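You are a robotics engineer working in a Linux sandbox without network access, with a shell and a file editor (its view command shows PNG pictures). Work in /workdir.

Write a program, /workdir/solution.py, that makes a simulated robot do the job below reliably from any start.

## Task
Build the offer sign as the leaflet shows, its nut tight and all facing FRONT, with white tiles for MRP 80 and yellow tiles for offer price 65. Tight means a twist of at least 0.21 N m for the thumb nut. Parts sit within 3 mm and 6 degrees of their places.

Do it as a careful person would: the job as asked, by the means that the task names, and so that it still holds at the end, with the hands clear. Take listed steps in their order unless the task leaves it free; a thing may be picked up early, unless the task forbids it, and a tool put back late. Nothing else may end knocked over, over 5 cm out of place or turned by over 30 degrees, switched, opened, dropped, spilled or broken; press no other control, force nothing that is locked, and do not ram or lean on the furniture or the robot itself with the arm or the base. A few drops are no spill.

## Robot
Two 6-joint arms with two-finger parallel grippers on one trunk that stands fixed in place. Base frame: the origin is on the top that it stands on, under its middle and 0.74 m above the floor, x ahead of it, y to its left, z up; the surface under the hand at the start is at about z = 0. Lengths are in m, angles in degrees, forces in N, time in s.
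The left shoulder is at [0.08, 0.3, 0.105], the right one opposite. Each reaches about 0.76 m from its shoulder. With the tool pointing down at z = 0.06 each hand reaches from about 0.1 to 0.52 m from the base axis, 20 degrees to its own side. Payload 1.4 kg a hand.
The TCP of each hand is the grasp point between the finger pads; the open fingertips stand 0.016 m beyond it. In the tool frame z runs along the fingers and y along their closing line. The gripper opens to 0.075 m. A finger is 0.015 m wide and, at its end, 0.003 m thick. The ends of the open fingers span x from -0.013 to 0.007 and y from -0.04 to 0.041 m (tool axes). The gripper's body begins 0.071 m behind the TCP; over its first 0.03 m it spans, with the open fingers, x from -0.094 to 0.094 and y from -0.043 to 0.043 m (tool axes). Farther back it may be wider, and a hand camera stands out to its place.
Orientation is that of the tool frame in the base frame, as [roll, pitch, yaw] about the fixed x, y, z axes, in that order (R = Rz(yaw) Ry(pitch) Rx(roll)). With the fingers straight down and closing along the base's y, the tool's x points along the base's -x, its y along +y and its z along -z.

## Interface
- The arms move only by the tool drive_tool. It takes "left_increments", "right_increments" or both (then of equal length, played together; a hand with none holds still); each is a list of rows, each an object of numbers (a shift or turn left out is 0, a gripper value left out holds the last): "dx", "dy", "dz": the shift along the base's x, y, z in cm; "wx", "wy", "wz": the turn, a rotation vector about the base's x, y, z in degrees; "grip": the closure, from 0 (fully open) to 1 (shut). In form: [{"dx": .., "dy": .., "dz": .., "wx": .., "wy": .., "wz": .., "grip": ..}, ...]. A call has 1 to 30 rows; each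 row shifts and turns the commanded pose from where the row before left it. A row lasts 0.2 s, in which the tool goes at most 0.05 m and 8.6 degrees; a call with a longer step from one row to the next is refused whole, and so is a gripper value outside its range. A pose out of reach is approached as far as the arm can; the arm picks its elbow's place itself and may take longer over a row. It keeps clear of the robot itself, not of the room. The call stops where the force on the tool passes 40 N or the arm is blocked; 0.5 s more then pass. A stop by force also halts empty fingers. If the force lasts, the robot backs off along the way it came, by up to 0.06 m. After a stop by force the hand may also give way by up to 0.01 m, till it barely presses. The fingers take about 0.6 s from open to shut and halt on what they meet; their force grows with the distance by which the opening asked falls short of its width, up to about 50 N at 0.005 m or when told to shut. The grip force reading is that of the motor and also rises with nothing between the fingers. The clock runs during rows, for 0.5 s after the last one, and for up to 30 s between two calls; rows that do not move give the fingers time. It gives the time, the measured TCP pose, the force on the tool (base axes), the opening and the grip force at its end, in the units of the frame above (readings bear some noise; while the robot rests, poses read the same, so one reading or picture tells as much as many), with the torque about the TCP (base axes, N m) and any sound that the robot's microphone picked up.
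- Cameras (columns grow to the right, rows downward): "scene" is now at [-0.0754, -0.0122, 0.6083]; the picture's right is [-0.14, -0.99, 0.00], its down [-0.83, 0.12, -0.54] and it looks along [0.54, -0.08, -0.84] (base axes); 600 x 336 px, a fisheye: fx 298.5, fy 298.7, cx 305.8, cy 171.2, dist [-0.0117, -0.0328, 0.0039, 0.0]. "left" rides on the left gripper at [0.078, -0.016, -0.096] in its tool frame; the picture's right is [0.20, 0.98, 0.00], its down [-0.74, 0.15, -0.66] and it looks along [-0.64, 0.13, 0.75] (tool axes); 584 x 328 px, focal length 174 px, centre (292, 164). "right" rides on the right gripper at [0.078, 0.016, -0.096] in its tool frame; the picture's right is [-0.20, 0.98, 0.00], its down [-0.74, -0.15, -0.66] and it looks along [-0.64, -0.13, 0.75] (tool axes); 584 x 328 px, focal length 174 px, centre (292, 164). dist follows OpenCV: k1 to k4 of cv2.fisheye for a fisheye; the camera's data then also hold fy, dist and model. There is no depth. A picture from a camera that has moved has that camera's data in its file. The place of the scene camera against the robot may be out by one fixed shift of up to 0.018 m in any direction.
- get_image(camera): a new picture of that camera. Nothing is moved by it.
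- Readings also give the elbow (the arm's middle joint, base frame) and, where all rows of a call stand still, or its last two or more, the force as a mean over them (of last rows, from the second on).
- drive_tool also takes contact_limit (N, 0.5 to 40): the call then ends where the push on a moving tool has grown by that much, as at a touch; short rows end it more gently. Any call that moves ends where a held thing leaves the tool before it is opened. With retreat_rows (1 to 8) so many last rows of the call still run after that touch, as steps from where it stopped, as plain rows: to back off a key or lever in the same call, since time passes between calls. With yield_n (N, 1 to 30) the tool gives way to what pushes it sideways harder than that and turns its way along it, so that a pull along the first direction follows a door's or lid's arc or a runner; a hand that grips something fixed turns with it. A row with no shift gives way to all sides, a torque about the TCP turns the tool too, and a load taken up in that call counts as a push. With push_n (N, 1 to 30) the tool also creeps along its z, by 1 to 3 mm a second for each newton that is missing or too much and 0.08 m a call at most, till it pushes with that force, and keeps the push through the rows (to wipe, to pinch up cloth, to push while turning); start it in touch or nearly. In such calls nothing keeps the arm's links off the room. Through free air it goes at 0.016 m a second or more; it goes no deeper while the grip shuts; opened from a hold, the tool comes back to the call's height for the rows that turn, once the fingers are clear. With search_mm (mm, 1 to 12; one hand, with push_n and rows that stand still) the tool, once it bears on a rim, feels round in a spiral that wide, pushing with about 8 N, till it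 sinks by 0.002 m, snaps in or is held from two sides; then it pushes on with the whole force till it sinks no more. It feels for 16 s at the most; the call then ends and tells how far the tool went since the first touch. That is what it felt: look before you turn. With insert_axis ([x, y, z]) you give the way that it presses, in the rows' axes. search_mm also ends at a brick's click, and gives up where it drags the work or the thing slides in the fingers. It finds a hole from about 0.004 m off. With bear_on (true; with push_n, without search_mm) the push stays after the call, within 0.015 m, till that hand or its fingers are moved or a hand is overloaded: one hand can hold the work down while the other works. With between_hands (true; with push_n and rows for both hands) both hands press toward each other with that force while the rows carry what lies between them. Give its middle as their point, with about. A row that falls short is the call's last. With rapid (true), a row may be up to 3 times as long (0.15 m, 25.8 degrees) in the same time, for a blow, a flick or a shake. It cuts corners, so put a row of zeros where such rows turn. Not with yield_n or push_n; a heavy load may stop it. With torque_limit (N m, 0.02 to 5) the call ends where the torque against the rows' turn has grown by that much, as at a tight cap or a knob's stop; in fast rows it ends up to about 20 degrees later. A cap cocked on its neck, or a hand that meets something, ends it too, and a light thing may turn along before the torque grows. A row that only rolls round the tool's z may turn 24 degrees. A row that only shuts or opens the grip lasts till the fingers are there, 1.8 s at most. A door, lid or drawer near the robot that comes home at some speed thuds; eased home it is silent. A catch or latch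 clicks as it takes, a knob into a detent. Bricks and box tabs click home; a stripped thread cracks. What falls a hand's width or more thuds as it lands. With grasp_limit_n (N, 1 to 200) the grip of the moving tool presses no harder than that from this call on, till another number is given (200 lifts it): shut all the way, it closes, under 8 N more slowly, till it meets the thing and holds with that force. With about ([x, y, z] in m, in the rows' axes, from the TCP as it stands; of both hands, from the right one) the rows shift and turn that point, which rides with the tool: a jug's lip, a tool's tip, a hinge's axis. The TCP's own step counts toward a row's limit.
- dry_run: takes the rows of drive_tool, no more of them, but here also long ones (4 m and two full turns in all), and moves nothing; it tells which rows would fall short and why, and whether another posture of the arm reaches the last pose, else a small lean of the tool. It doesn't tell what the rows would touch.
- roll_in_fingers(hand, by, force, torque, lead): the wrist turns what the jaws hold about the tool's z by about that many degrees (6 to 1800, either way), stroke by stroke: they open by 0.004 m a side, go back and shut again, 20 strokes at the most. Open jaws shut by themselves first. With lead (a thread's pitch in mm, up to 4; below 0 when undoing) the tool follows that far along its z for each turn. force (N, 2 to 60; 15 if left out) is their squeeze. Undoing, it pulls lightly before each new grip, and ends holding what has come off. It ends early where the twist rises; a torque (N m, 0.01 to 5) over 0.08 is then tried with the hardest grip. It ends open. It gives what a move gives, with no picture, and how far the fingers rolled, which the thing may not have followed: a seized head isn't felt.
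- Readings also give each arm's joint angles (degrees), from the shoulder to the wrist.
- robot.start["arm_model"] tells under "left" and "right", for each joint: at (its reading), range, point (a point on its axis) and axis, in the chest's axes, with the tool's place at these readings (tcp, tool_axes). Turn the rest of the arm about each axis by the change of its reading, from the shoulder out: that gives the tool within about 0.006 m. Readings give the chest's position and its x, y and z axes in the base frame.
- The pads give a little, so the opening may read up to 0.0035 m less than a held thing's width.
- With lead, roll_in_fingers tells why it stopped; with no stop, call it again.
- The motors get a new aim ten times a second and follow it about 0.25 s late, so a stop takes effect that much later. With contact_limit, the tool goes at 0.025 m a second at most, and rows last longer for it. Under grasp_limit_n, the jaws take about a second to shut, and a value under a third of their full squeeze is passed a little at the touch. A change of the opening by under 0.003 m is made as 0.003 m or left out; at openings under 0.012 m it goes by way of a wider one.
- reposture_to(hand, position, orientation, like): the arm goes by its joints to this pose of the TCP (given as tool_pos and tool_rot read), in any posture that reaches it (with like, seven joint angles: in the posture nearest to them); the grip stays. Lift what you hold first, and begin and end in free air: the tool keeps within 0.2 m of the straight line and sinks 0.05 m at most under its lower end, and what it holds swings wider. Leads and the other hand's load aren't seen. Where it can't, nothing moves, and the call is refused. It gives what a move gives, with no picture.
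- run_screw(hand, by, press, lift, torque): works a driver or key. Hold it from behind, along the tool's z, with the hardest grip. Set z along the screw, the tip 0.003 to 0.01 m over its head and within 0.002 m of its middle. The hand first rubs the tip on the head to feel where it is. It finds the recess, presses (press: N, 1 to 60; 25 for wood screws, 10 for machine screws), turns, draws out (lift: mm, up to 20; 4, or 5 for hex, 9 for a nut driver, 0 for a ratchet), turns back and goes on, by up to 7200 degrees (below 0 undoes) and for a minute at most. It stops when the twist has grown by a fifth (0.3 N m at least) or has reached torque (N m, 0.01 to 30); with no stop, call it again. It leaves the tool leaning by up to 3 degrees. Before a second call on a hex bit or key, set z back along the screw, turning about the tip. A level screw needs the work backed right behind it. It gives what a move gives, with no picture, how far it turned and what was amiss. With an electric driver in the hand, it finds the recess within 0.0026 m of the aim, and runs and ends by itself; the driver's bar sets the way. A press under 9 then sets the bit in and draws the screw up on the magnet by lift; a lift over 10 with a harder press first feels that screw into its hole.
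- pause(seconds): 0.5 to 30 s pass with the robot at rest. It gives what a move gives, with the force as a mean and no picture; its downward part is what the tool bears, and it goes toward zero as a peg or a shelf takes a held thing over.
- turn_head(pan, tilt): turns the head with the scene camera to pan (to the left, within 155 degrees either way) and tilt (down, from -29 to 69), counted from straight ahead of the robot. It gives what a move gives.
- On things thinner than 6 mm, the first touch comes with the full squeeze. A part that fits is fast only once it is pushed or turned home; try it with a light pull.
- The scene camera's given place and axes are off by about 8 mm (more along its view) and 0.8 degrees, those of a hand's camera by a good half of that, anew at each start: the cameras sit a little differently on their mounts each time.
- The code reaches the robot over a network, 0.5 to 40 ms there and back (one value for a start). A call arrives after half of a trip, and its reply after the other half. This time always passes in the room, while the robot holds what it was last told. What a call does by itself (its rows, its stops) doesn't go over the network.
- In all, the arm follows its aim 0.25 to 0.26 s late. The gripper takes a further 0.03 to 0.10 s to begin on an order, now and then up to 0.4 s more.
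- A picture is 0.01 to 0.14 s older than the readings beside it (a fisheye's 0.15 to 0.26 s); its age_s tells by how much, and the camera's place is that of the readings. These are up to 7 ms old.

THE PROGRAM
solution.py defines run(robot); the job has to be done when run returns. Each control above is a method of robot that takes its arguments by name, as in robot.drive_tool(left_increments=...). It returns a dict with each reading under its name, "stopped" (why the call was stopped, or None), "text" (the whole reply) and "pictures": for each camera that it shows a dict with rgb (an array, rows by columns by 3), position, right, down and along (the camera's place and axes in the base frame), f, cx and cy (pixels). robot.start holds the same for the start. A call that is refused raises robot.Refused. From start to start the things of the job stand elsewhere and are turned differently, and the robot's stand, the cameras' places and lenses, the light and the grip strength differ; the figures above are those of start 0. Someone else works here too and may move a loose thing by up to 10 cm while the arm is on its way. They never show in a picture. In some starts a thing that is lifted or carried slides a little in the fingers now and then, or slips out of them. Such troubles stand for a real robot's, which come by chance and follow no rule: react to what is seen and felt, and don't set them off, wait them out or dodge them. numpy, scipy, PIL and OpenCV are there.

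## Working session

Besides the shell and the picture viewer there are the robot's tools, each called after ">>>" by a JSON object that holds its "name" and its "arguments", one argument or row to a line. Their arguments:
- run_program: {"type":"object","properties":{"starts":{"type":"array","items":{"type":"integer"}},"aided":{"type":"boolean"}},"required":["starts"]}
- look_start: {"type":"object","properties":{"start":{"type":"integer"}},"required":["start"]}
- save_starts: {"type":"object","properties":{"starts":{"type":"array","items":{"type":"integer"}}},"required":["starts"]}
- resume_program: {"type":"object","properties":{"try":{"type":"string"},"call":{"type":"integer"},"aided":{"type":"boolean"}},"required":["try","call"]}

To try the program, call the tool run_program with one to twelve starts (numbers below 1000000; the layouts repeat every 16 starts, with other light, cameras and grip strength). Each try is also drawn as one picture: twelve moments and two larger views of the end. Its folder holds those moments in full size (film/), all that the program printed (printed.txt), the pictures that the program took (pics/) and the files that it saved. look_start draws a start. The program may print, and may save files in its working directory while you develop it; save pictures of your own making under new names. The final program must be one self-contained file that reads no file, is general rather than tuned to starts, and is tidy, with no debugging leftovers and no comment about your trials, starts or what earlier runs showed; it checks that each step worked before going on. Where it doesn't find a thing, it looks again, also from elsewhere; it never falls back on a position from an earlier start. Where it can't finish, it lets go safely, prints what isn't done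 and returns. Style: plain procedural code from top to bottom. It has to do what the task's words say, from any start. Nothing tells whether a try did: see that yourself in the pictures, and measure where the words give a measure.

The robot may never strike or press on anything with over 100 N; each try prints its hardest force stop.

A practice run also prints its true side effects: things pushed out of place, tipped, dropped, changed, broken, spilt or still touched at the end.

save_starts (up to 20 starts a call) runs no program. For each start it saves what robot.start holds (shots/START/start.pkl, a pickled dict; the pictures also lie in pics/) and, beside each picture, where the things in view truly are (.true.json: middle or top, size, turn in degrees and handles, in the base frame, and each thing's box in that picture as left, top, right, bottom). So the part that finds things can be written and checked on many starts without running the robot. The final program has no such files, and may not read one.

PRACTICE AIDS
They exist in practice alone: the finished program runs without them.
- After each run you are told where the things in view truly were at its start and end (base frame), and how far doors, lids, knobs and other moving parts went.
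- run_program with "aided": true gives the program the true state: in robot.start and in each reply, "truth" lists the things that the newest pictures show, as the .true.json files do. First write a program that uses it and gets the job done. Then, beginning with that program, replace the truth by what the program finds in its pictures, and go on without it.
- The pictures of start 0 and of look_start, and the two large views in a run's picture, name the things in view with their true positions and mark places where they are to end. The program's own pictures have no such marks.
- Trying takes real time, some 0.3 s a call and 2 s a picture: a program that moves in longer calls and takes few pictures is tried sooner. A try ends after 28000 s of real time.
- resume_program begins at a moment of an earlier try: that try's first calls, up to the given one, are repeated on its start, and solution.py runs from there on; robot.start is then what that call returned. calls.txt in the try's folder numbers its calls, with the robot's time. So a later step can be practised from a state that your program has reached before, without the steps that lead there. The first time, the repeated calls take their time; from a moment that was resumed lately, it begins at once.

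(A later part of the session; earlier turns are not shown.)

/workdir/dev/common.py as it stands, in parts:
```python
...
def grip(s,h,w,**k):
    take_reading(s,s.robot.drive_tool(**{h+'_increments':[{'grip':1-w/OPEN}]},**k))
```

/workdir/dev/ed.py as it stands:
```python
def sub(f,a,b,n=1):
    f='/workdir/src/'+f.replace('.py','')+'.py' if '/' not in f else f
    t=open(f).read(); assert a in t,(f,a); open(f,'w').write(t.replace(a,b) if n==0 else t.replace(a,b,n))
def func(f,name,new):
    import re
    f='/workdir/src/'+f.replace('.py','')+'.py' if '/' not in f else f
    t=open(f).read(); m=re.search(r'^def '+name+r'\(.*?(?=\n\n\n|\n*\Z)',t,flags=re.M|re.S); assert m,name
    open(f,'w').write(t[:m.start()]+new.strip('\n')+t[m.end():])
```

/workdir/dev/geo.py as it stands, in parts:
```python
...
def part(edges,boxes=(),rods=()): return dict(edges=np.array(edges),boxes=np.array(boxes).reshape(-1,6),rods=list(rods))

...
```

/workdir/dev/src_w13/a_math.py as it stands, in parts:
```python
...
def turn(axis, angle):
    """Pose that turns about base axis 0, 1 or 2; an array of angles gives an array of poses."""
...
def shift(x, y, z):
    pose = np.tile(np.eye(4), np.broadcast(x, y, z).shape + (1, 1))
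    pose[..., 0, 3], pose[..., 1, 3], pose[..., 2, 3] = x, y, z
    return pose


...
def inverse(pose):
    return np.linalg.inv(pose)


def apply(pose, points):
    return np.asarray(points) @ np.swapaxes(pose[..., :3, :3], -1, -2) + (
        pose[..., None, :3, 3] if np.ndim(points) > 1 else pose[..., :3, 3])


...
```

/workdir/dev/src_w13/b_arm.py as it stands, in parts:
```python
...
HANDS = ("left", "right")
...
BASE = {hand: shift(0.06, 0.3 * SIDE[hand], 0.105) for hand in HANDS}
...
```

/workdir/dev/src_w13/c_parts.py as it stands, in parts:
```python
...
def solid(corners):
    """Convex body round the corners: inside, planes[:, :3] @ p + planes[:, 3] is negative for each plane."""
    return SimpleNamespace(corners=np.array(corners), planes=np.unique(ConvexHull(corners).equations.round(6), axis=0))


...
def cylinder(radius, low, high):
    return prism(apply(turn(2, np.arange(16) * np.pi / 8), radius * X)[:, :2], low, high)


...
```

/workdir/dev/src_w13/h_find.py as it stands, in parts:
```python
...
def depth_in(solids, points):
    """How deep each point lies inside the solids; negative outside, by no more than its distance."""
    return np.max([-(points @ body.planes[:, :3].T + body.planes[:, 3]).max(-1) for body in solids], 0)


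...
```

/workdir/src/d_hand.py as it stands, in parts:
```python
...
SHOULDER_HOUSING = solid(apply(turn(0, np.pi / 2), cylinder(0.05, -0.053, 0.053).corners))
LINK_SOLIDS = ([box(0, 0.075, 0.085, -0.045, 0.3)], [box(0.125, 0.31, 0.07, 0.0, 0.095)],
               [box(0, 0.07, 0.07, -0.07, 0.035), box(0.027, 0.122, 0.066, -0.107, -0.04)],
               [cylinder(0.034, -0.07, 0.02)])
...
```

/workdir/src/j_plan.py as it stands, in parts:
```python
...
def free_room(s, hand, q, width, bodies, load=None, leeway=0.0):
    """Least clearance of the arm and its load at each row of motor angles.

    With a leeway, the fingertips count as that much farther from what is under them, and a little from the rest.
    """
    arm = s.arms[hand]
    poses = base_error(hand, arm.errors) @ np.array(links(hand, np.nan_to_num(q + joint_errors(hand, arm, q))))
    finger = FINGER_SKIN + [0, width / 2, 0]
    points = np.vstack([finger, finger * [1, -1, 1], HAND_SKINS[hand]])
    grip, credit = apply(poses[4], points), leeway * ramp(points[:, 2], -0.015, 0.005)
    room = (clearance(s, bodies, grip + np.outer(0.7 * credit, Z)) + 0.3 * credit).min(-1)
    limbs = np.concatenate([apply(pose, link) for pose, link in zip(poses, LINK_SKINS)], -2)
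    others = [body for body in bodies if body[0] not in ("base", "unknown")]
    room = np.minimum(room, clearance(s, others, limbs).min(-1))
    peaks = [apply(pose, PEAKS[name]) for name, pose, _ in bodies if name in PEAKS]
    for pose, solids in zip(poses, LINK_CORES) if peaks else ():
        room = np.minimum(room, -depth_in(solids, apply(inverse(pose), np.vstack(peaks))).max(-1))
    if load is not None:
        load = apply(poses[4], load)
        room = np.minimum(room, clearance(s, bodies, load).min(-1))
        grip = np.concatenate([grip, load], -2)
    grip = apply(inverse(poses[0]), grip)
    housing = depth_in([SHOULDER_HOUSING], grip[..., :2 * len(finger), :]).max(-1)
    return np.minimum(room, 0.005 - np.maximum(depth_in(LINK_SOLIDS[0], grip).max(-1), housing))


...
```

```bash
cd /workdir && cat src/l_hold.py; sed -n 1,30p src/d_hand.py
```

```text
from k_seek import *
# ---------------------------------------------------------------- taking hold of parts
# A hold is the tool's pose in the part's frame. The pads lie on upright faces, and the tool may lean along them.
# Holds in one row of a table differ only by a spin that leaves a round part as it is.

RIMS = {"table": 0.0, "foot": ROD_TOP, "rail": RAIL_HEIGHT, "rack": RACK_TOP, "stand": STAND_TOP}


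def hold_table(kind, width, opening, spots, most_lean, turns, spins=1):
    """The holds of a kind of part, but for those in which the hand would touch the part or what it stands on."""
    solids, finger = MODELS[kind].solids, FINGER_SKIN + [0, opening / 2, 0]
    top, holds, dislikes, hovers = max(body.corners[:, 2].max() for body in solids), [], [], []
    for x, z in spots:
        for lean in np.arange(-most_lean, most_lean + 1, 7) * DEG:
            hold = shift(x, 0, z) @ turn(1, lean) @ DOWN
            points = apply(hold, np.vstack([finger, HAND_SKINS["left"]]))
            if depth_in(solids, points).max() < -0.006 and points[:, 2].min() > 0.001:
                for yaw in np.arange(turns) / turns * 2 * np.pi:
                    holds.append(turn(2, yaw + np.arange(spins) / spins * 2 * np.pi) @ hold)
                    dislikes.append(0.5 * abs(lean) + 3 * abs(x))
                    hovers.append(max(top + 0.028 - z, 0.04) + 0.02)
    return SimpleNamespace(width=width, opening=opening, holds=np.array(holds), dislike=np.array(dislikes),
                           hover=np.array(hovers))


def lying_holds():
    """The holds of a column on its side, by either end. Those that lean far along it can stand it up."""
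    spins = turn(2, np.arange(16) * np.pi / 8)
    spins = np.vstack([spins, raised(turn(0, np.pi), COLUMN_HEIGHT) @ spins])
    holds = np.array([spins @ shift(0.007, 0, z) @ turn(1, lean * DEG) @ DOWN @ turn(2, roll)
                      for z in (0.035, 0.047, 0.059) for lean in (48, 56, 64, 77, 90) for roll in (0, np.pi)])
    return SimpleNamespace(width=0.026, opening=0.044, holds=holds, dislike=20 * (0.059 - holds[:, 0, 2, 3]),
                           hover=np.full(len(holds), 0.06))


HOLDS = {
    "foot": hold_table("foot", 0.008, 0.04, [(0, 0.082)], 28, 24),
    "column": hold_table("column", 0.026, 0.052, [(0, 0.045), (0, 0.058)], 35, 1, 16),
    "rail": hold_table("rail", 0.028, 0.052, [(0, 0.0225)], 35, 2),
    "nut": hold_table("nut", 0.031, 0.055, [(0, 0.0195)], 21, 1, 16),
    "white": hold_table("white", 0.012, 0.034, [(0, 0.044), (0, 0.053)], 42, 2),
    "header": hold_table("header", 0.008, 0.04, [(x, z) for x in (0, -0.05) for z in (0.095, 0.108, 0.12)], 42, 2),
}
HOLDS["yellow"], HOLDS["lying column"] = HOLDS["white"], lying_holds()
# These only serve to get a part out of a tight corner.
SPARE_HOLDS = {"rail": hold_table("rail", 0.028, 0.052, [(x, 0.0225) for x in (-0.1, -0.05, 0.05, 0.1)], 35, 2),
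               "nut": hold_table("nut", 0.031, 0.046, [(0, 0.0195)], 42, 1, 24)}
DRAG_HOLDS = {"foot": HOLDS["foot"], "rail": hold_table("rail", 0.028, 0.052, [(-0.06, 0.0225), (0.06, 0.0225)], 35, 2)}


def station(s, parent, place):
    """A place for a part on a parent: its pose, and how far it has to go straight up from there to be free."""
    return SimpleNamespace(pose=pose_of(s, parent) @ place, draw=max(RIMS[parent] - place[2, 3], 0) + 0.004)


def station_of(s, name):
    return station(s, s.things[name].parent, s.things[name].pose)


def joint_margin(q):
    """1 is plenty of room in all joints, 0 none."""
    return np.minimum(joint_room(q) / (6 * DEG) + 0.1, 1)


def clear_margin(s, hand, name, end, kind, at, bodies):
    """The hand's clearance as it comes down open, shuts and lifts; 1 is plenty, 0 none.

    Near a dead end it counts as hardly any, so that another hold is tried.
    """
    tools, hovers, bodies = end.pose @ kind.holds[at], kind.hover[at[0]], bodies + PARKED_LINKS[OTHER[hand]]
    heights = np.array([0 * hovers, 0.3 * hovers, 0.6 * hovers, hovers])
    q = within_reach(s, hand, raised(tools, heights))
    coming = arm_room(s, hand, q, kind.opening, bodies + [(name, end.pose, s.things[name].model.solids)], leeway=0.008)
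    for goal in s.arms[hand].dead_ends:
        coming = np.where(np.abs(q[-1] - goal).max(-1) < 10 * DEG, np.minimum(coming, 0.004), coming)
    q = within_reach(s, hand, raised(tools, np.array([[0], [0.5], [1]]) * (end.draw + 0.012)))
    leaving = arm_room(s, hand, q, kind.width, bodies, leeway=0.008)
    return (np.minimum(coming.min(0) - 0.002, leaving.min(0)) - 0.001) / 0.007


def best_carry(s, name, start, goal, least=0.0, kind=None):
    """The hand and the holds at both ends that leave most margin; None if none leaves `least`."""
    kind, ends, best = kind or HOLDS["lying column" if lies(start.pose) else s.things[name].kind], (start, goal), None
    bodies = obstacles(s, HANDS, [name] + riders_of(s, name))
    for hand in HANDS:
        q = np.array([[motor_angles(s, hand, raised(end.pose @ kind.holds, height)) for height in (0, end.draw)]
                      for end in ends])
        margins, unchecked = joint_margin(q).min(1), np.ones(q[:, 0].shape[:-1], bool)
        dislike = kind.dislike[:, None] + np.nan_to_num(np.abs(q[:, 0, ..., 4:]) @ [0.15, 0.06])
        dislike += sum(np.linalg.norm((end.pose - BASE[hand])[:2, 3]) for end in ends)
        while True:
            worth = np.where(margins > least, margins - dislike, -np.inf)
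            rows = np.argsort(-worth.max(-1).min(0))[:5]
            spins = np.argsort(-worth[:, rows], axis=-1)[..., :3]
            row, (first, last), top = rows[0], spins[:, 0, 0], worth[:, rows[0]].max(-1).min()
            if top <= (best.worth if best else -np.inf):
                break
            if not unchecked[[0, 1], row, [first, last]].any():
                best = SimpleNamespace(worth=top, margin=margins[[0, 1], row, [first, last]].min(), hand=hand,
                                       kind=kind, hold=kind.holds[row, first], last_hold=kind.holds[row, last],
                                       hover=kind.hover[row])
                break
            for k, end in enumerate(ends):
                at = np.repeat(rows, spins.shape[-1]), spins[k].ravel()
                room = clear_margin(s, hand, name, end, kind, at, bodies)
                margins[k][at], unchecked[k][at] = np.minimum(margins[k][at], room), False
    return best


def look_before_grasp(s, hand, name, first):
    """Makes sure that the part is still there. One in a holder can only lean, so from close by it need not show."""
    loose = parent_of(s, name) == "table"
    for lean in (1, 4):
        loosen(s, name, spread_of(0, 0, 0, lean * (first and name not in LOOSE), 0, 0))
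        pic = look(s, hand)
        if pic.doubtful and look(s, "scene").moved:
            raise Setback("something has been moved")
        fit = pic.fits[name]
        if fit is None or fits_well(fit) or not loose and (fit.share > 0.25 or not first):
            return
    if loose and not riders_of(s, name):
        forget(s, name)
    raise Setback(f"the {name} doesn't show where it was")


def approach(s, name, hand, hold, hover, opening):
    """Brings the open fingers round a part. Till they are there, the posture over it counts as a dead end."""
    def tool(height):
        return raised(pose_of(s, name) @ hold, height)

    park(s, OTHER[hand])
    set_opening(s, hand, opening)
    dead_ends = s.arms[hand].dead_ends
    dead_ends.append(within_reach(s, hand, tool(hover)))
    travel(s, hand, dead_ends[-1])
    for k, height in enumerate((0.014, 0.002)):
        look_before_grasp(s, hand, name, k == 0)
        line_to(s, hand, tool(height), pace=0.6, rest=2)
    if settle(s, hand, tool(0), np.eye(4), spread_of(1.2, 0.9, 1, 1.5, 2, 1.5)) > 3:
        raise Setback(f"the fingers don't get round the {name}")
    dead_ends.pop()


def grasp(s, name, hand, force=200):
    kind = HOLDS[s.things[name].kind]
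    set_opening(s, hand, 0, grasp_limit_n=force)
    if abs(s.arms[hand].width + 0.001 - kind.width) > 0.003:
        note("missed", hand, s)
        set_opening(s, hand, kind.opening)
        loosen(s, name, spread_of(4, 4, 1, 2, 2, 5))
        raise Setback(f"the fingers didn't close on the {name}")


def allow_for_slide(s, name, distance, angle):
    """A held part may have slid along the pads by so many millimetres and degrees."""
    loosen(s, name, spread_of(distance, 0.1, distance, 0.04, angle, 0.04), inverse(s.things[name].pose))


def pick(s, name, carry):
    """Takes a part and lifts it free. The pads centre it between them and lay its faces along them."""
    hand, start = carry.hand, station_of(s, name)
    note("PICK", name, hand, carry.margin, carry.hold @ DOWN)
    approach(s, name, hand, carry.hold, carry.hover, carry.kind.opening)
    grasp(s, name, hand)
    offset = to_twist(inverse(pose_of(s, hand)) @ pose_of(s, name) @ carry.hold) * [1, 0, 1, 0, 1, 0]
    enter(s, name, hand, from_twist(offset) @ inverse(carry.last_hold), np.zeros(6), s.things[name].kind)
    loosen(s, name, spread_of(1.5, 0.3, 1.5, 0.4, 1.5, 0.4), carry.last_hold)
    line_to(s, hand, raised(pose_of(s, hand), start.draw + 0.02), pace=0.4, rest=2)
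    note("lifted", hand, s)


def move_part(s, name, pose, **options):
    """Takes a held part along a straight line to the pose."""
    thing = s.things[name]
    line_to(s, thing.parent, pose @ inverse(thing.pose), thing.pose[:3, 3], **options)


def carry_to(s, name, pose):
    thing = s.things[name]
    travel(s, thing.parent, within_reach(s, thing.parent, pose @ inverse(thing.pose), thing.pose[:3, 3]), pace=0.7)


def let_go(s, name, parent, place, spread):
    """Lets the part come to rest between the barely opened fingers, enters it at its place and draws the hand up."""
    thing = s.things[name]
    hand = thing.parent
    relax(s, hand)
    set_opening(s, hand, HOLDS[thing.kind].width + 0.005)
    set_opening(s, hand, HOLDS[thing.kind].opening)
    enter(s, name, parent, place, spread, thing.kind)
    tool = pose_of(s, hand)
    line_to(s, hand, raised(tool, max(skin_of(s, name)[:, 2].max() + 0.035 - tool[2, 3], 0.04)), pace=0.6, rest=2)


def set_down(s, name, spot):
    """Stands a held part on the table."""
    hand = parent_of(s, name)
    carry_to(s, name, raised(spot, 0.025))
    allow_for_slide(s, name, 2, 3)
    look(s, hand)
    move_part(s, name, raised(spot, -0.003), pace=0.25, rest=3)
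    let_go(s, name, "table", on_table(pose_of(s, name)), table_spread(name, spot, 3, 2))
    look(s, hand)
    note("set down", name, s)


def free_spots(s, name, keep_clear=()):
    """Poses on the table, in random order, where the head has seen room all round the part."""
    x, y, yaw = s.random.uniform([0.1, -0.42, -np.pi], [0.52, 0.42, np.pi], (12000, 3)).T
    poses = shift(x, y, 0) @ turn(2, yaw)
    if lies(pose_of(s, name)):
        poses[::3] = poses[::3] @ LYING
    points = apply(poses, PART_SKINS[s.things[name].kind][::2])
    room = clearance(s, obstacles(s, HANDS, [name]) + list(keep_clear), points, table=False).min(-1)
    cells = ((points[..., :2] - GRID[0, 0]) / (2 * CELL)).T
    to_unseen = 2 * CELL * ndimage.map_coordinates(ndimage.distance_transform_edt(s.seen), cells).min(0)
    room = np.minimum(room, to_unseen + 0.02)
    return poses[room > min(0.035, 0.7 * room.max())][:200]


def put_down(s, name):
    """Stands a held part on the nearest free spot that the hand reaches with the hold it has."""
    check_table(s)
    thing, spots = s.things[name], free_spots(s, name)
    q = motor_angles(s, thing.parent, spots @ inverse(thing.pose))
    room = arm_room(s, thing.parent, q, HOLDS[thing.kind].opening, obstacles(s, [thing.parent]), leeway=0.008)
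    margins = np.minimum(joint_margin(q), room / 0.015)
    if margins.max() < 0.3:
        raise Setback(f"there is no spot to put the {name} down")
    set_down(s, name, spots[np.argmax(margins - np.linalg.norm((spots - pose_of(s, name))[:, :2, 3], axis=1))])


def best_lift(s, name, least):
    """A way to take a part from where it is with at least that margin, or None; the spare holds come second."""
    start = station_of(s, name)
    return best_carry(s, name, start, start, least) or best_carry(s, name, start, start, least, SPARE_HOLDS.get(name))


def set_aside(s, name, later, goal, least=0.1, keep_clear=()):
    """Moves a part to a free spot from which it can be carried to its goal, as things will stand `later`.

    Tells whether there is such a spot, with at least that margin on both ways.
    """
    lift = best_lift(s, name, max(least, 0.3)) or best_lift(s, name, least)
    if lift is None:
        return False
    start, spots, best = station_of(s, name), free_spots(s, name, keep_clear), None
    way = sum(np.linalg.norm((spots - end.pose)[:, :2, 3], axis=1) for end in (start, goal))
    for spot in spots[np.argsort(way)][:80]:
        between = station(s, "table", spot)
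        second = best_carry(later, name, between, goal, least)
        first = second and best_carry(s, name, start, between, least, lift.kind)
        if first:
            best, least = (first, spot), min(first.margin, second.margin)
            if least > 0.8 * lift.margin:
                break
    if best:
        pick(s, name, best[0])
        set_down(s, name, best[1])
        locate(s, *LOOSE)
    return best is not None


def ease_way(s, name, later, goal):
    """Sets a part aside if it would get to its goal much more easily from another spot on the table."""
    direct = best_carry(later, name, station_of(later, name), goal)
    margin = direct.margin if direct else -0.35
    if margin < 0.5 and best_carry(later, name, goal, goal, margin + 0.35):
        set_aside(s, name, later, goal, max(margin, 0) + 0.1)
from c_parts import *
# ---------------------------------------------------------------- the robot's own shape

OPEN = 0.075
# A finger is a tapering plate; its corners are given in the tool's frame with its pad on y = 0.
FINGER_OUTER = np.array([[6.85, 3, 11], [7.36, 6.98, -13.2], [7.48, 22.6, -51]]) * MM
FINGER_FAR = np.array([[-5.69, -0.56, 13.9], [-52.4, 2.06, -39]]) * MM
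FINGER_TIP = np.array([[7, 0, 16], [7, 3, 16], [-7, 0, 16], [-7, 3, 16]]) * MM
FINGER_WAIST = np.array([[7.5, 0, -13], [7.5, 7, -13], [-31, 0, -13], [-31, 7, -13]]) * MM
FINGER_ROOT = np.array([[9, 0, -68], [9, 29, -68], [-80, 0, -68], [-80, 29, -68]]) * MM
BODY = solid([[x, y, z] for x in (-0.094, 0.008) for y in (-0.05, 0.05) for z in (-0.066, -0.1)])
SHOULDER_HOUSING = solid(apply(turn(0, np.pi / 2), cylinder(0.05, -0.053, 0.053).corners))
LINK_SOLIDS = ([box(0, 0.075, 0.085, -0.045, 0.3)], [box(0.125, 0.31, 0.07, 0.0, 0.095)],
               [box(0, 0.07, 0.07, -0.07, 0.035), box(0.027, 0.122, 0.066, -0.107, -0.04)],
               [cylinder(0.034, -0.07, 0.02)])
MOUNTINGS = [("pole", np.eye(4), [cylinder(0.056, 0, 0.05)]),
             ("scene camera", np.eye(4), [box(-0.005, 0.07, 0.07, 0, 0.5)])]
MOUNTINGS += [("base", BASE[hand], [cylinder(0.06, -0.105, 0), box(0, 0.08, 0.21, -0.105, -0.095)]) for hand in HANDS]


def camera_solids(hand):
    """The hand's camera and the stalk that it sits on."""
    middle = np.array([0.083, -0.017 * SIDE[hand], -0.102])
    cube = np.array([[x, y, z] for x in (-1, 1) for y in (-1, 1) for z in (-1, 1)])
    return [solid(middle + 0.02 * cube), solid(np.vstack([middle + 0.007 * cube, [-0.02, 0, -0.125] + 0.007 * cube]))]


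def finger_model(side):
    """The finger on that side of the tool's y, with the edges that the hand's own camera sees."""
    flip, dark, edges = np.array([1, side, 1]), (DARK, DARK), []
```

```bash
cd /workdir && cat src/n_build.py; ls -la src; wc -l src/*
```

```text
from m_site import *
# ---------------------------------------------------------------- fitting a part into its seat

LINED_UP = {"rail": spread_of(0.35, 0.35, 1.2, 1.2, 1.2, 0.6), "header": spread_of(0.4, 0.4, 1.2, 1.2, 0.4, 0.15),
            "column": spread_of(0.35, 0.35, 1.2, 1.2, 1.2, 20), "nut": spread_of(0.35, 0.35, 1.2, 1.2, 1.2, 20),
            "white": spread_of(0.4, 0.4, 1.2, 1.2, 1.2, 1), "yellow": spread_of(0.4, 0.4, 1.2, 1.2, 1.2, 1)}
SLIDES = ((0.3, 0.3), (2, 3), (6, 10), (15, 25))  # of a part in the fingers: millimetres and degrees


def tips_of(name):
    """The points of a part that have to enter."""
    return np.outer((-LEG_X, LEG_X) if name == "header" else (0,), X)


def heights_over(s, name, pose):
    return apply(inverse(pose) @ pose_of(s, name), tips_of(name))[:, 2]


def shoulder_way(s, name):
    """Twist of a held part, in its own frame, and the rise of its tips, for a turn of the shoulder."""
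    thing = s.things[name]
    way = adjoint(inverse(thing.pose)) @ joint_twists(thing.parent, s.arms[thing.parent].q)[:, 1]
    return way, way[2] + np.cross(way[3:], tips_of(name))[:, 2]


def post_observer(s, name, mouth, depth, shunned):
    """Brings the other hand's camera to where it sees the part and its seat across the holding hand's view.

    Lines of sight near the shunned ones count for little. Gives the cameras to work with.
    """
    hand = parent_of(s, name)
    along = sight_of(s, hand, mouth)
    points = skin_of(s, name)
    spots = np.vstack([points[::len(points) // 12 + 1], apply(mouth, np.repeat(tips_of(name), 6, 0))])
    coming = [(label, raised(pose, height), solids) for label, pose, solids in hand_bodies(s, hand)
              for height in (0.05, -depth / 2, -depth - 0.015)]

    def across(sight):
        fresh = np.prod([ramp(sight @ old, 1.05, 0.3) for old in shunned[-2:]], axis=0)
        return fresh * np.linalg.norm(np.cross(sight, along), axis=1) * from_aside(sight) * ramp(-sight[:, 2], 0, 0.45)

    if go_to_view(s, [OTHER[hand]], spots, across, coming) is None:
        return [hand]
    shunned.append(sight_of(s, OTHER[hand], mouth))
    return [hand, OTHER[hand]]


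def sight_of(s, hand, pose):
    line = (pose - pose_of(s, hand + " camera"))[:3, 3]
    return line / np.linalg.norm(line)


def see_in_hand(s, name, parent, cameras, wanted, slides):
    """Looks how a held part lies to its seat; gives the number of cameras that show it well.

    Till that is the number wanted, more and more slide in the fingers is allowed for.
    """
    for distance, angle in slides:
        allow_for_slide(s, name, distance, angle)
        fits = [look(s, camera).fits for camera in cameras]
        count = sum(fits_well(fit[name]) for fit in fits)
        if count >= wanted:
            break
    seats = [fit[parent] for fit in fits if fit[parent] is not None]
    if seats and max(fit.share for fit in seats) < 0.3:
        raise Setback(f"the {parent} isn't where it was")
    return count


def line_up(s, name, parent, mouth, cameras, wanted):
    """Sets the part just over the mouth, where a dip of the shoulder takes it in; tells whether it shows there."""
    def goal():
        way, rises = shoulder_way(s, name)
        return pose_of(s, parent) @ mouth @ from_twist(0.003 * way / rises.max())

    thing = s.things[name]
    move_part(s, name, raised(goal(), 0.002), pace=0.5, rest=2)
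    for attempt in range(5):
        if settle(s, thing.parent, goal(), thing.pose, LINED_UP[thing.kind]) > 9:
            raise Setback(f"something keeps the {name} from its seat")
        if attempt == 4 or not wanted:
            break
        wanted = see_in_hand(s, name, parent, cameras, wanted, SLIDES[:3])
        off = to_twist(inverse(goal()) @ pose_of(s, name))
        note("lined", name, off, s)
        if attempt and (np.abs(off) < 1.3 * LINED_UP[thing.kind]).all():
            break
    return wanted > 0


def dip(s, name, mouth, depth):
    """Lowers a part by the shoulder alone: while the other joints stick, it keeps its line.

    Where the shoulder stays short, it is pressed on by a few newtons more.
    """
    hand, levers = parent_of(s, name), -shoulder_way(s, name)[1]
    arm, sink, shoulder = s.arms[hand], ((heights_over(s, name, mouth) + depth) / levers).max(), np.eye(6)[1]
    goal, lead = arm.q[1] + sink, shoulder * (sink + arm.sticks[1, 1] - arm.sticks[:, 1].mean())
    drive(s, hand, [arm.q + arm.sticks.mean(0) + share * lead for share in (0.4, 0.6, 0.8, 1)], rest=3)
    for _ in range(3):
        if goal - arm.q[1] < 0.2 * sink:
            adjust_sticks(arm, np.outer((0, 0.5), shoulder * (arm.aim - arm.q - arm.sticks[1])))
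            break
        drive(s, hand, [arm.aim + shoulder * min(goal - arm.q[1], 1.5 * levers.mean() / STIFFNESS[1])], rest=3)
    note("dip", hand, inverse(mouth) @ pose_of(s, name), s)


def lower(s, name, mouth, depth):
    """Lets a part that has entered down till it is on its seat or catches."""
    while heights_over(s, name, mouth).max() > -depth + 0.0015:
        height = heights_over(s, name, mouth).mean()
        aim = max(height - (0.009 if height > -0.02 else 0.025), -depth - 0.003)
        move_part(s, name, raised(mouth, aim), pace=0.3, rest=3)
        note("lower", parent_of(s, name), aim * 1e3, inverse(mouth) @ pose_of(s, name), s)
        if height - heights_over(s, name, mouth).mean() < max(0.3 * (height - aim), MM):
            return


def confirm(s, name, cameras):
    """Makes sure that a part shows where it has been put; if it doesn't, it counts as lost."""
    if any([fits_well(look(s, camera).fits[name]) for camera in cameras]):
        return
    for weigh in (from_aside, from_above):
        if fits_well(inspect(s, skin_of(s, name), weigh).fits[name]):
            return
    forget(s, name)
    raise Setback(f"the {name} isn't where it was put")


def insert(s, name, parent, seat):
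    """Takes a held part into its seat and lets go of it. Where it catches on the way, it is lined up there anew."""
    def mouth():
        return pose_of(s, parent) @ raised(seat, depth)

    hand, depth, ledge, shunned, shows = parent_of(s, name), RIMS[parent] - seat[2, 3], 0.0, [], False
    park(s, OTHER[hand])
    carry_to(s, name, raised(mouth(), 0.018))
    see_in_hand(s, name, parent, [hand], 1, SLIDES[1:3])
    for attempt in range(6):
        if attempt % 3 == 0 or not shows:
            cameras = post_observer(s, name, mouth(), depth, shunned)
            count = see_in_hand(s, name, parent, cameras, 1, SLIDES[1:])
        if attempt == 0 and (name == "header" or count < len(cameras) and name != "nut"):
            cameras = post_observer(s, name, mouth(), depth, shunned)
            count = see_in_hand(s, name, parent, cameras, 1, SLIDES[1:])
        shows = line_up(s, name, parent, raised(seat, depth + ledge), cameras, max(count, 1))
        checkpoint(s, f"{name[-3:].strip()}{attempt}".replace(" ", ""))
        if shows or attempt > 1:
            dip(s, name, raised(mouth(), ledge), min(0.0042 if name == "header" else 0.0055, depth + ledge))
            allow_for_slide(s, name, 1.5, 1.5)
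            look(s, cameras[-1])
        if heights_over(s, name, mouth()).max() < ledge - 0.002:
            lower(s, name, mouth(), depth)
        heights = heights_over(s, name, mouth())
        if heights.max() < -depth + (0.015 if name == "column" else 0.003):
            break
        note("NOT IN", name, heights * 1e3)
        ledge = heights.max() if heights.max() < -0.008 and attempt % 3 < 2 else 0.0
        move_part(s, name, raised(pose_of(s, name), ledge + 0.007 - heights.min()), pace=0.3)
    else:
        raise Setback(f"the {name} doesn't go in")
    play = spread_of(0.5, 0.5, 2, 2.5 if parent == "rail" else 1, 0.7, 1.5 * (name not in ROUND))
    let_go(s, name, parent, seat, play)
    loosen(s, "foot", spread_of(0.5, 0.5, 0, 0, 0, 0.4))
    confirm(s, name, cameras[::-1])
    note("placed", name, inverse(seat) @ s.things[name].pose, s)


def is_seated(s, name, parent, seat):
    """The rail's turn about the rod is left to be set when the nut is on."""
    if parent_of(s, name) != parent:
        return False
    allowed = spread_of(2.5, 2.5, 2.2, 2.2 if name == "header" else 5, 3, 3 if parent == "rail" else 360)
    return (np.abs(to_twist(inverse(seat) @ s.things[name].pose)) < allowed).all()


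def clear_the_way(s, steps):
    """Gets the foot, and the parts of the next two steps, to where they can be worked with."""
    if parent_of(s, "rail") != "foot" and not foot_is_placed(s):
        locate(s, *LOOSE)
        if not s.rail_checked:
            check_rail_front(s)
            park(s, *HANDS)
        place_foot(s, steps)
    for k, (name, parent, seat) in enumerate(steps[:2]):
        if parent_of(s, name) == "table" and name in LOOSE:
            if name == "rail" and not s.rail_checked:
                check_rail_front(s)
            if name == "nut" and parent_of(s, "rail") == "foot":
                uncover_nut(s)
            later = as_built(s, pose_of(s, "foot"), steps[:k])
            ease_way(s, name, later, station(later, parent, seat))


def mount(s, steps):
    """Does the first of the steps: fetches the part and seats it. After a setback a loose part is taken anew."""
    name, parent, seat = steps[0]
    for held in (held_by(s, hand) for hand in HANDS):
        if held in LOOSE:
            put_down(s, held)
    if parent_of(s, name) not in HANDS:
        locate(s, "foot", name)
        if is_seated(s, name, parent, seat):
            return
        clear_the_way(s, steps)
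        ends = station_of(s, name), station(s, parent, seat)
        carry = best_carry(s, name, *ends) or best_carry(s, name, *ends, -0.3)
        if carry is None:
            raise Setback(f"no hand can take the {name} to its seat")
        pick(s, name, carry)
    insert(s, name, parent, seat)
    if not is_seated(s, name, parent, seat):
        raise Setback(f"the {name} doesn't sit right")


# ---------------------------------------------------------------- the nut

NUT_PITCH = 0.00125
SNUG, TIGHT = 0.22, 0.52  # readings of the twist; about 0.1 N m of them is the wrist's own friction
SQUARE = 1.2 * DEG  # the most by which the rail may be turned against the foot


def fingertip_height(s, hand):
    tips = FINGER_TIP + [0, s.arms[hand].width / 2, 0]
    return apply(pose_of(s, hand), np.vstack([tips, tips * [1, -1, 1]]))[:, 2].min()


def reach_for_nut(s):
    """Brings the open fingers round the nut on the rod; gives the hand, and the sag that it has to allow for."""
    nut = pose_of(s, "nut")
    approach(s, "nut", screwing_hand(nut), inverse(nut) @ screwing_poses(nut, STROKE), 0.04, HOLDS["nut"].opening)
    return SimpleNamespace(hand=screwing_hand(nut), sag=0.0)


def turn_nut(s, grip, angles, force, limit):
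    """One stroke through the angles, with the fingertips clear of the rail, or till the twist has reached the limit.

    Gives the twist. Fingers that roll off the nut show that it is snug.
    """
    def way(start, end):
        steps = np.linspace(start, end, int(abs(end - start) / (6 * DEG)) + 2)[1:]
        return within_reach(s, hand, screwing_poses(raised(pose_of(s, "nut"), grip.sag), steps))

    hand, nut = grip.hand, s.things["nut"]
    follow_freely(s, hand, way(-s.arms[hand].q[5], angles[0]))
    for _ in range(3):
        low = pose_of(s, "nut")[2, 3] + FINGERTIP_RISE - fingertip_height(s, hand)
        grip.sag = np.clip(grip.sag + 0.7 * low, -0.003, 0.006)
        if abs(low) < 0.0015:
            break
        follow(s, hand, way(angles[0], angles[0]), rest=2)
    grasp(s, "nut", hand, force)
    for start, end in zip(angles, angles[1:]):
        try:
            follow(s, hand, way(start, end), rest=2)
        except Setback:
            if s.arms[hand].width > 0.029:
                raise
        twist = abs(s.reading[hand + "_ft_torque"][2]) if s.arms[hand].width > 0.029 else SNUG
        if twist >= limit or s.arms[hand].width <= 0.029:
            break
    note("stroke", hand, end / DEG, twist, s, (fingertip_height(s, hand) - pose_of(s, "nut")[2, 3]) * 1e3, grip.sag * 1e3)
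    nut.pose[2, 3] = max(nut.pose[2, 3] + NUT_PITCH * (end - angles[0]) / (2 * np.pi), NUT_SEAT)
    relax(s, hand)
    set_opening(s, hand, 0.046)
    return twist


def find_rail_turn(s):
    """Seeks the rail at all angles to which the nut may have dragged it, and enters it there."""
    park(s, *HANDS)
    pic, yaws = look(s, "scene"), yaw_of(s.things["rail"].pose) + np.arange(-130, 46) * DEG
    points = apply(turn(2, yaws), face_points(np.linspace(-0.13, 0.13, 27), 0, NUT_SEAT - 0.004))
    red = sample(pic.maps[..., RED], project(pic, apply(relative(s, "foot", pic.camera)[0], points))).mean(1)
    yaw = yaws[ndimage.uniform_filter1d(red, 15).argmax()]
    enter(s, "rail", "foot", shift(0, 0, RAIL_SEAT) @ turn(2, yaw), spread_of(0.5, 0.5, 0.3, 0.3, 0.3, 3))
    note("rail turn", yaw / DEG, red.max())
    if not fits_well(fit_picture(s, pic, ["rail"])["rail"]):
        raise Setback("the rail can't be made out on the rod")


def leave_nut(s, grip):
    """Draws the hand up, and looks how high the nut sits and how the rail is turned."""
    enter(s, "nut", "foot", s.things["nut"].pose, spread_of(0.2, 0.2, 2, 0.3, 0.3, 0))
    loosen(s, "foot", spread_of(1, 1, 0, 0, 0, 1.5))
    loosen(s, "rail", spread_of(0, 0, 0, 0, 0, 2))
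    line_to(s, grip.hand, raised(pose_of(s, grip.hand), 0.035), pace=0.6, rest=2)
    if in_doubt("rail", look(s, grip.hand).fits["rail"]):
        find_rail_turn(s)
    inspect(s, skin_of(s, "nut"), from_aside)
    note("nut", "nut", s.things["nut"].pose, s.things["rail"].pose, s)


def rail_is_square(s):
    return abs(yaw_of(s.things["rail"].pose)) < SQUARE


def swing_rail(s, angle):
    """Turns the rail about the rod by the angle, or by as much of it as one hold will do."""
    hand, end = take_for_drag(s, "rail", pose_of(s, "rail") @ turn(2, angle))
    hold = relative(s, hand, "rail")[0]
    follow(s, hand, within_reach(s, hand, level_path(pose_of(s, "rail"), end)[1:] @ hold), pace=0.3, rest=2)
    settle(s, hand, end, inverse(hold), spread_of(1, 1, 2, 2, 2, 0.4))
    let_go_of_rail(s)
    look(s, hand)
    note("swung", "rail", s.things["rail"].pose, s)


def uncover_nut(s):
    """Swings the rail aside where it keeps the hands from the nut on the table."""
    for least in (0.4, 0.1):
        if best_lift(s, "nut", least):
            return
        for angle in np.array([30, -30, 50, -50, 70, -70]) * DEG:
            swung = as_built(s, pose_of(s, "foot"), [("rail", "foot", s.things["rail"].pose @ turn(2, angle))])
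            path = level_path(pose_of(s, "rail"), pose_of(swung, "rail"))
            if (keeps_clear(s, path, "rail") and best_lift(swung, "nut", least)
                    and best_drag(s, "rail", DRAG_HOLDS["rail"], path)):
                swing_rail(s, angle)
                return


def square_rail(s):
    """Turns the rail about the rod to face the foot's front, having slackened the nut."""
    if s.things["nut"].pose[2, 3] < NUT_SEAT + 0.002:
        grip, s.nut_snug = reach_for_nut(s), False
        turn_nut(s, grip, np.array([-STROKE, STROKE]), 200, np.inf)
        leave_nut(s, grip)
    for _ in range(5):
        if rail_is_square(s):
            return
        swing_rail(s, -yaw_of(s.things["rail"].pose))
    raise Setback("the rail doesn't get square")


def let_go_of_rail(s):
    yaw = yaw_of(relative(s, "rail", "foot")[0])
    let_go(s, "rail", "foot", shift(0, 0, RAIL_SEAT) @ turn(2, yaw), spread_of(0.5, 0.5, 0.3, 0.3, 0.3, 3))


def tighten_nut(s):
    """Runs the nut down in a light grip, then draws it tight in the hardest one."""
    if not rail_is_square(s):
        square_rail(s)
    grip = reach_for_nut(s)
    for _ in range(22):
        s.nut_snug = s.nut_snug or turn_nut(s, grip, np.linspace(STROKE, -STROKE, 4), 20, SNUG) >= SNUG
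    for _ in range(3):
        twist = turn_nut(s, grip, np.arange(40, -41, -4) * DEG, 200, TIGHT)
        if twist >= TIGHT:
            break
    leave_nut(s, grip)
    if twist < TIGHT or s.things["nut"].pose[2, 3] > NUT_SEAT + 0.002:
        s.nut_snug = False
        raise Setback("the nut isn't tight on the rail")
    if not rail_is_square(s):
        raise Setback("the rail has turned with the nut")
    print(f"The nut is tight: the wrist reads {twist:.2f} N m.")


# ---------------------------------------------------------------- the job


def recover(s):
    """Frees both hands from whatever they are at; a carried part stays in the fingers."""
    for hand, arm in s.arms.items():
        if held_by(s, hand) == "foot":
            let_go_of_foot(s)
        if held_by(s, hand) == "rail" and "rail" not in s.jobs:
            let_go_of_rail(s)
        if not held_by(s, hand) and arm.width < 0.033:
            set_opening(s, hand, arm.width + 0.02)
        for _ in range(5):
            cramped = free_room(s, hand, arm.q, arm.width, obstacles(s, HANDS), load_of(s, hand)) < 0.008
            if cramped and pose_of(s, hand)[2, 3] < 0.27:
                line_to(s, hand, raised(pose_of(s, hand), 0.03), pace=0.4)


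def persist(s, action, *arguments):
    """Does an action, and after a setback of any kind does it again."""
    for attempt in range(8):
        try:
            if attempt:
                recover(s)
            return action(s, *arguments)
        except Exception as setback:
            print(f"Setback: {setback}")
            note("SETBACK", setback, "" if isinstance(setback, Setback) else __import__("traceback").format_exc())
    raise Setback("the setbacks don't end")


def check_sign(s, steps):
    """Looks at the finished sign, and seats anew whatever has shifted in the rail."""
    for name, _, _ in steps[3:]:
        loosen(s, name, spread_of(0.3, 0.3, 1, 1, 0.3, 0.3))
    loosen(s, "rail", spread_of(0, 0, 0, 0, 0, 1))
    loosen(s, "foot", spread_of(1, 1, 0, 0, 0, 1))
    across = pose_of(s, "rail")[:3, 1]
    pic = inspect(s, np.vstack([skin_of(s, name)[::15] for name, _, _ in steps]), lambda sight: np.abs(sight @ across))
    note("final", *[inverse(seat) @ s.things[name].pose for name, _, seat in steps[1:]])
    if not fits_well(pic.fits["rail"]) or not fits_well(pic.fits["header"]):
        raise Setback("the sign can't be made out")
    if abs(yaw_of(s.things["rail"].pose)) > 4 * SQUARE:
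        raise Setback("the rail has turned")
    for step in steps[3:]:
        if not is_seated(s, *step):
            mount(s, [step])


def clear_hands(s):
    recover(s)
    for hand in HANDS:
        if held_by(s, hand):
            put_down(s, held_by(s, hand))
    park(s, *HANDS)


def build(s):
    persist(s, rouse)
    persist(s, survey)
    tiles = persist(s, read_tiles, PRICES)
    steps = [("column", "foot", shift(0, 0, FOOT_TOP)), ("rail", "foot", shift(0, 0, RAIL_SEAT)),
             ("nut", "foot", shift(0, 0, THREAD_START))]
    steps += [(name, "rail", shift(x, 0, SLOT_FLOOR)) for name, x in zip(tiles, SLOT_X)]
    steps += [("header", "rail", shift(0, 0, SLOT_FLOOR))]
    for k, job in enumerate(JOBS):
        checkpoint(s, f"step{k}")
        persist(s, mount, steps[k:])
        if job == "nut":
            persist(s, tighten_nut)
        s.jobs.remove(job)
    persist(s, check_sign, steps)


def run(robot):
    s = dev_state(robot)
    try:
        build(s)
        print("The sign is built.")
    except Setback:
        print("Not done:", ", ".join(s.jobs) or "the last check of the sign")
    with suppress(Setback):
        persist(s, clear_hands)
total 160
drwxr-xr-x 2 agent agent  4096 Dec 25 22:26 .
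drwxr-xr-x 9 agent agent  4096 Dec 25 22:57 ..
-rw-r--r-- 1 agent agent  2327 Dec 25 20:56 a_math.py
-rw-r--r-- 1 agent agent  4706 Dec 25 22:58 b_arm.py
-rw-r--r-- 1 agent agent  7766 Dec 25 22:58 c_parts.py
-rw-r--r-- 1 agent agent  2529 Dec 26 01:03 d_hand.py
-rw-r--r-- 1 agent agent  6908 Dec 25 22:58 e_pic.py
-rw-r--r-- 1 agent agent  7084 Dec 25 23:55 f_filter.py
-rw-r--r-- 1 agent agent 10108 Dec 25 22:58 g_fit.py
-rw-r--r-- 1 agent agent 10087 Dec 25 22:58 h_find.py
-rw-r--r-- 1 agent agent  7044 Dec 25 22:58 i_move.py
-rw-r--r-- 1 agent agent 13035 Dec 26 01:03 j_plan.py
-rw-r--r-- 1 agent agent  8504 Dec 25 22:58 k_seek.py
-rw-r--r-- 1 agent agent 13756 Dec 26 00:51 l_hold.py
-rw-r--r-- 1 agent agent 15836 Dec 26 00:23 m_site.py
-rw-r--r-- 1 agent agent 19536 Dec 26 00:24 n_build.py
    83 src/a_math.py
   102 src/b_arm.py
   157 src/c_parts.py
    41 src/d_hand.py
   132 src/e_pic.py
   170 src/f_filter.py
   191 src/g_fit.py
   181 src/h_find.py
   142 src/i_move.py
   235 src/j_plan.py
   190 src/k_seek.py
   269 src/l_hold.py
   316 src/m_site.py
   443 src/n_build.py
  2652 total
```

```bash
cd /workdir/dev && cat > /tmp/e.py <<'EOF'
from ed import *
sub('d_hand', '''SHOULDER_HOUSING = solid(apply(turn(0, np.pi / 2), cylinder(0.05, -0.053, 0.053).corners))
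''', '')
sub('j_plan', '''    grip = apply(inverse(poses[0]), grip)
    housing = depth_in([SHOULDER_HOUSING], grip[..., :2 * len(finger), :]).max(-1)
    return np.minimum(room, 0.005 - np.maximum(depth_in(LINK_SOLIDS[0], grip).max(-1), housing))
''', '''    return np.minimum(room, 0.005 - depth_in(LINK_SOLIDS[0], apply(inverse(poses[0]), grip)).max(-1))
''')
sub('l_hold', '''    """Poses on the table, in random order, where the head has seen room all round the part."""
    x, y, yaw = s.random.uniform([0.1, -0.42, -np.pi], [0.52, 0.42, np.pi], (12000, 3)).T
    poses = shift(x, y, 0) @ turn(2, yaw)
''', '''    """Poses on the table, in random order and away from the shoulders, where the head has seen room round the part."""
    x, y, yaw = s.random.uniform([0.1, -0.42, -np.pi], [0.52, 0.42, np.pi], (12000, 3)).T
    poses = shift(x, y, 0) @ turn(2, yaw)
    poses = poses[np.min([np.linalg.norm((poses - BASE[hand])[:, :2, 3], axis=1) for hand in HANDS], 0) > 0.13]
''')
EOF
cp /tmp/e.py e_tmp.py && python e_tmp.py; rm e_tmp.py; cd .. ; cat build.py; cat final.py; cat dev/t43.py
```

```text
import sys,glob,re
# usage: build.py [extra dev files...]   concatenates src modules (+ dev files) into solution.py
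def strip(t): return re.sub(r'^from (?:[a-z]_\w+|util|hook) import \*\n','',t,flags=re.M)
parts=[strip(open(f).read()).strip('\n') for f in sorted(glob.glob('/workdir/src/[a-z]_*.py'))+sys.argv[1:]]
open('/workdir/solution.py','w').write('\n\n\n'.join(parts)+'\n')
import glob, re, ast, collections, sys
parts = [re.sub(r'^from [a-z]_\w+ import \*\n', '', open(f).read(), flags=re.M).strip('\n') for f in sorted(glob.glob('/workdir/src/[a-z]_*.py'))]
t = '\n\n\n'.join(parts) + '\n'
t = re.sub(r'^ +(?:note|checkpoint)\(.*\n', '', t, flags=re.M).replace('dev_state(', 'new_state(')
t = re.sub(r'\n{4,}', '\n\n\n', t)
open(sys.argv[1] if len(sys.argv) > 1 else '/workdir/solution.py', 'w').write(t)
tree = ast.parse(t)
loads = collections.Counter(n.id for n in ast.walk(tree) if isinstance(n, ast.Name) and isinstance(n.ctx, ast.Load))
for n in tree.body:
    names = [n.name] if isinstance(n, ast.FunctionDef) else [x.id for tg in getattr(n, 'targets', []) for x in ast.walk(tg) if isinstance(x, ast.Name)]
    for name in names:
        if not loads[name] and name != 'run': print('unused global', name)
for f in ast.walk(tree):
    if isinstance(f, ast.FunctionDef):
        used = {n.id for n in ast.walk(f) if isinstance(n, ast.Name) and isinstance(n.ctx, ast.Load)}
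        made = {n.id for n in ast.walk(f) if isinstance(n, ast.Name) and isinstance(n.ctx, ast.Store)} | {a.arg for a in f.args.args}
        if made - used - {'_'}: print('unused in', f.name, made - used - {'_'})
print(len(t.splitlines()), 'lines;', sum(len(l) > 120 for l in t.splitlines()), 'over 120')
# offline: plan clear_the_way + final carry after the co-worker has moved the nut (step2) or the rail (step1)
from util import *
import util
name=sys.argv[1]; K={'nut':2,'rail':1,'column':0}[name]; per=int(sys.argv[2])
steps=[("column","foot",shift(0,0,FOOT_TOP)),("rail","foot",shift(0,0,RAIL_SEAT)),("nut","foot",shift(0,0,THREAD_START)),("tile 0","rail",shift(0,0,0))][K:]
log=[]
def pick(s,n,c): log.append(f'pick {n} {c.margin:.2f}')
def set_down(s,n,spot): s.things[n].pose=spot
def swing_rail(s,a): s.things['rail'].pose=s.things['rail'].pose@turn(2,a); log.append(f'swing {a/DEG:.0f}')
util.pick,util.set_down,util.swing_rail=pick,set_down,swing_rail
util.locate=lambda *a:None; util.foot_is_placed=lambda s:True
rng=np.random.default_rng(1); res=[]; t0=time.time()
for f in sorted(glob.glob(f'/workdir/runs/03[69]_start*/ck_step{K}.pkl')+glob.glob(f'/workdir/runs/04[01]_start*/ck_step{K}.pkl')):
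    data=pickle.load(open(f,'rb'))[0]; n=0
    for _ in range(60):
        s=thaw(data); a,r=rng.uniform(0,2*np.pi),rng.uniform(.05,.1)
        for h in HANDS: s.arms[h].q=PARKED[h]
        s.things[name].pose=shift(r*np.cos(a),r*np.sin(a),0)@s.things[name].pose
        if clearance(s,obstacles(s,HANDS,[name]),skin_of(s,name),table=False).min()<0.01: continue
        log.clear(); P=pose_of(s,name).copy(); t=time.time(); clear_the_way(s,steps)
        c=best_carry(s,name,station_of(s,name),station(s,*steps[0][1:]),-0.3); m=c.margin if c else -1; res.append((m,len(log),time.time()-t))
        if m<0.25 or any(float(x.split()[-1])<0.2 for x in log if 'pick' in x): print(f.split('/')[-2],(P[:2,3]*1e3).round(),round(yaw_of(P)/DEG),log,round(m,2),flush=True)
        n+=1
        if n==per: break
res=np.array(res); print(len(res),'fail',(res[:,0]<0).sum(),'extra',(res[:,1]>0).sum(),'time max',res[:,2].max(),time.time()-t0)
```

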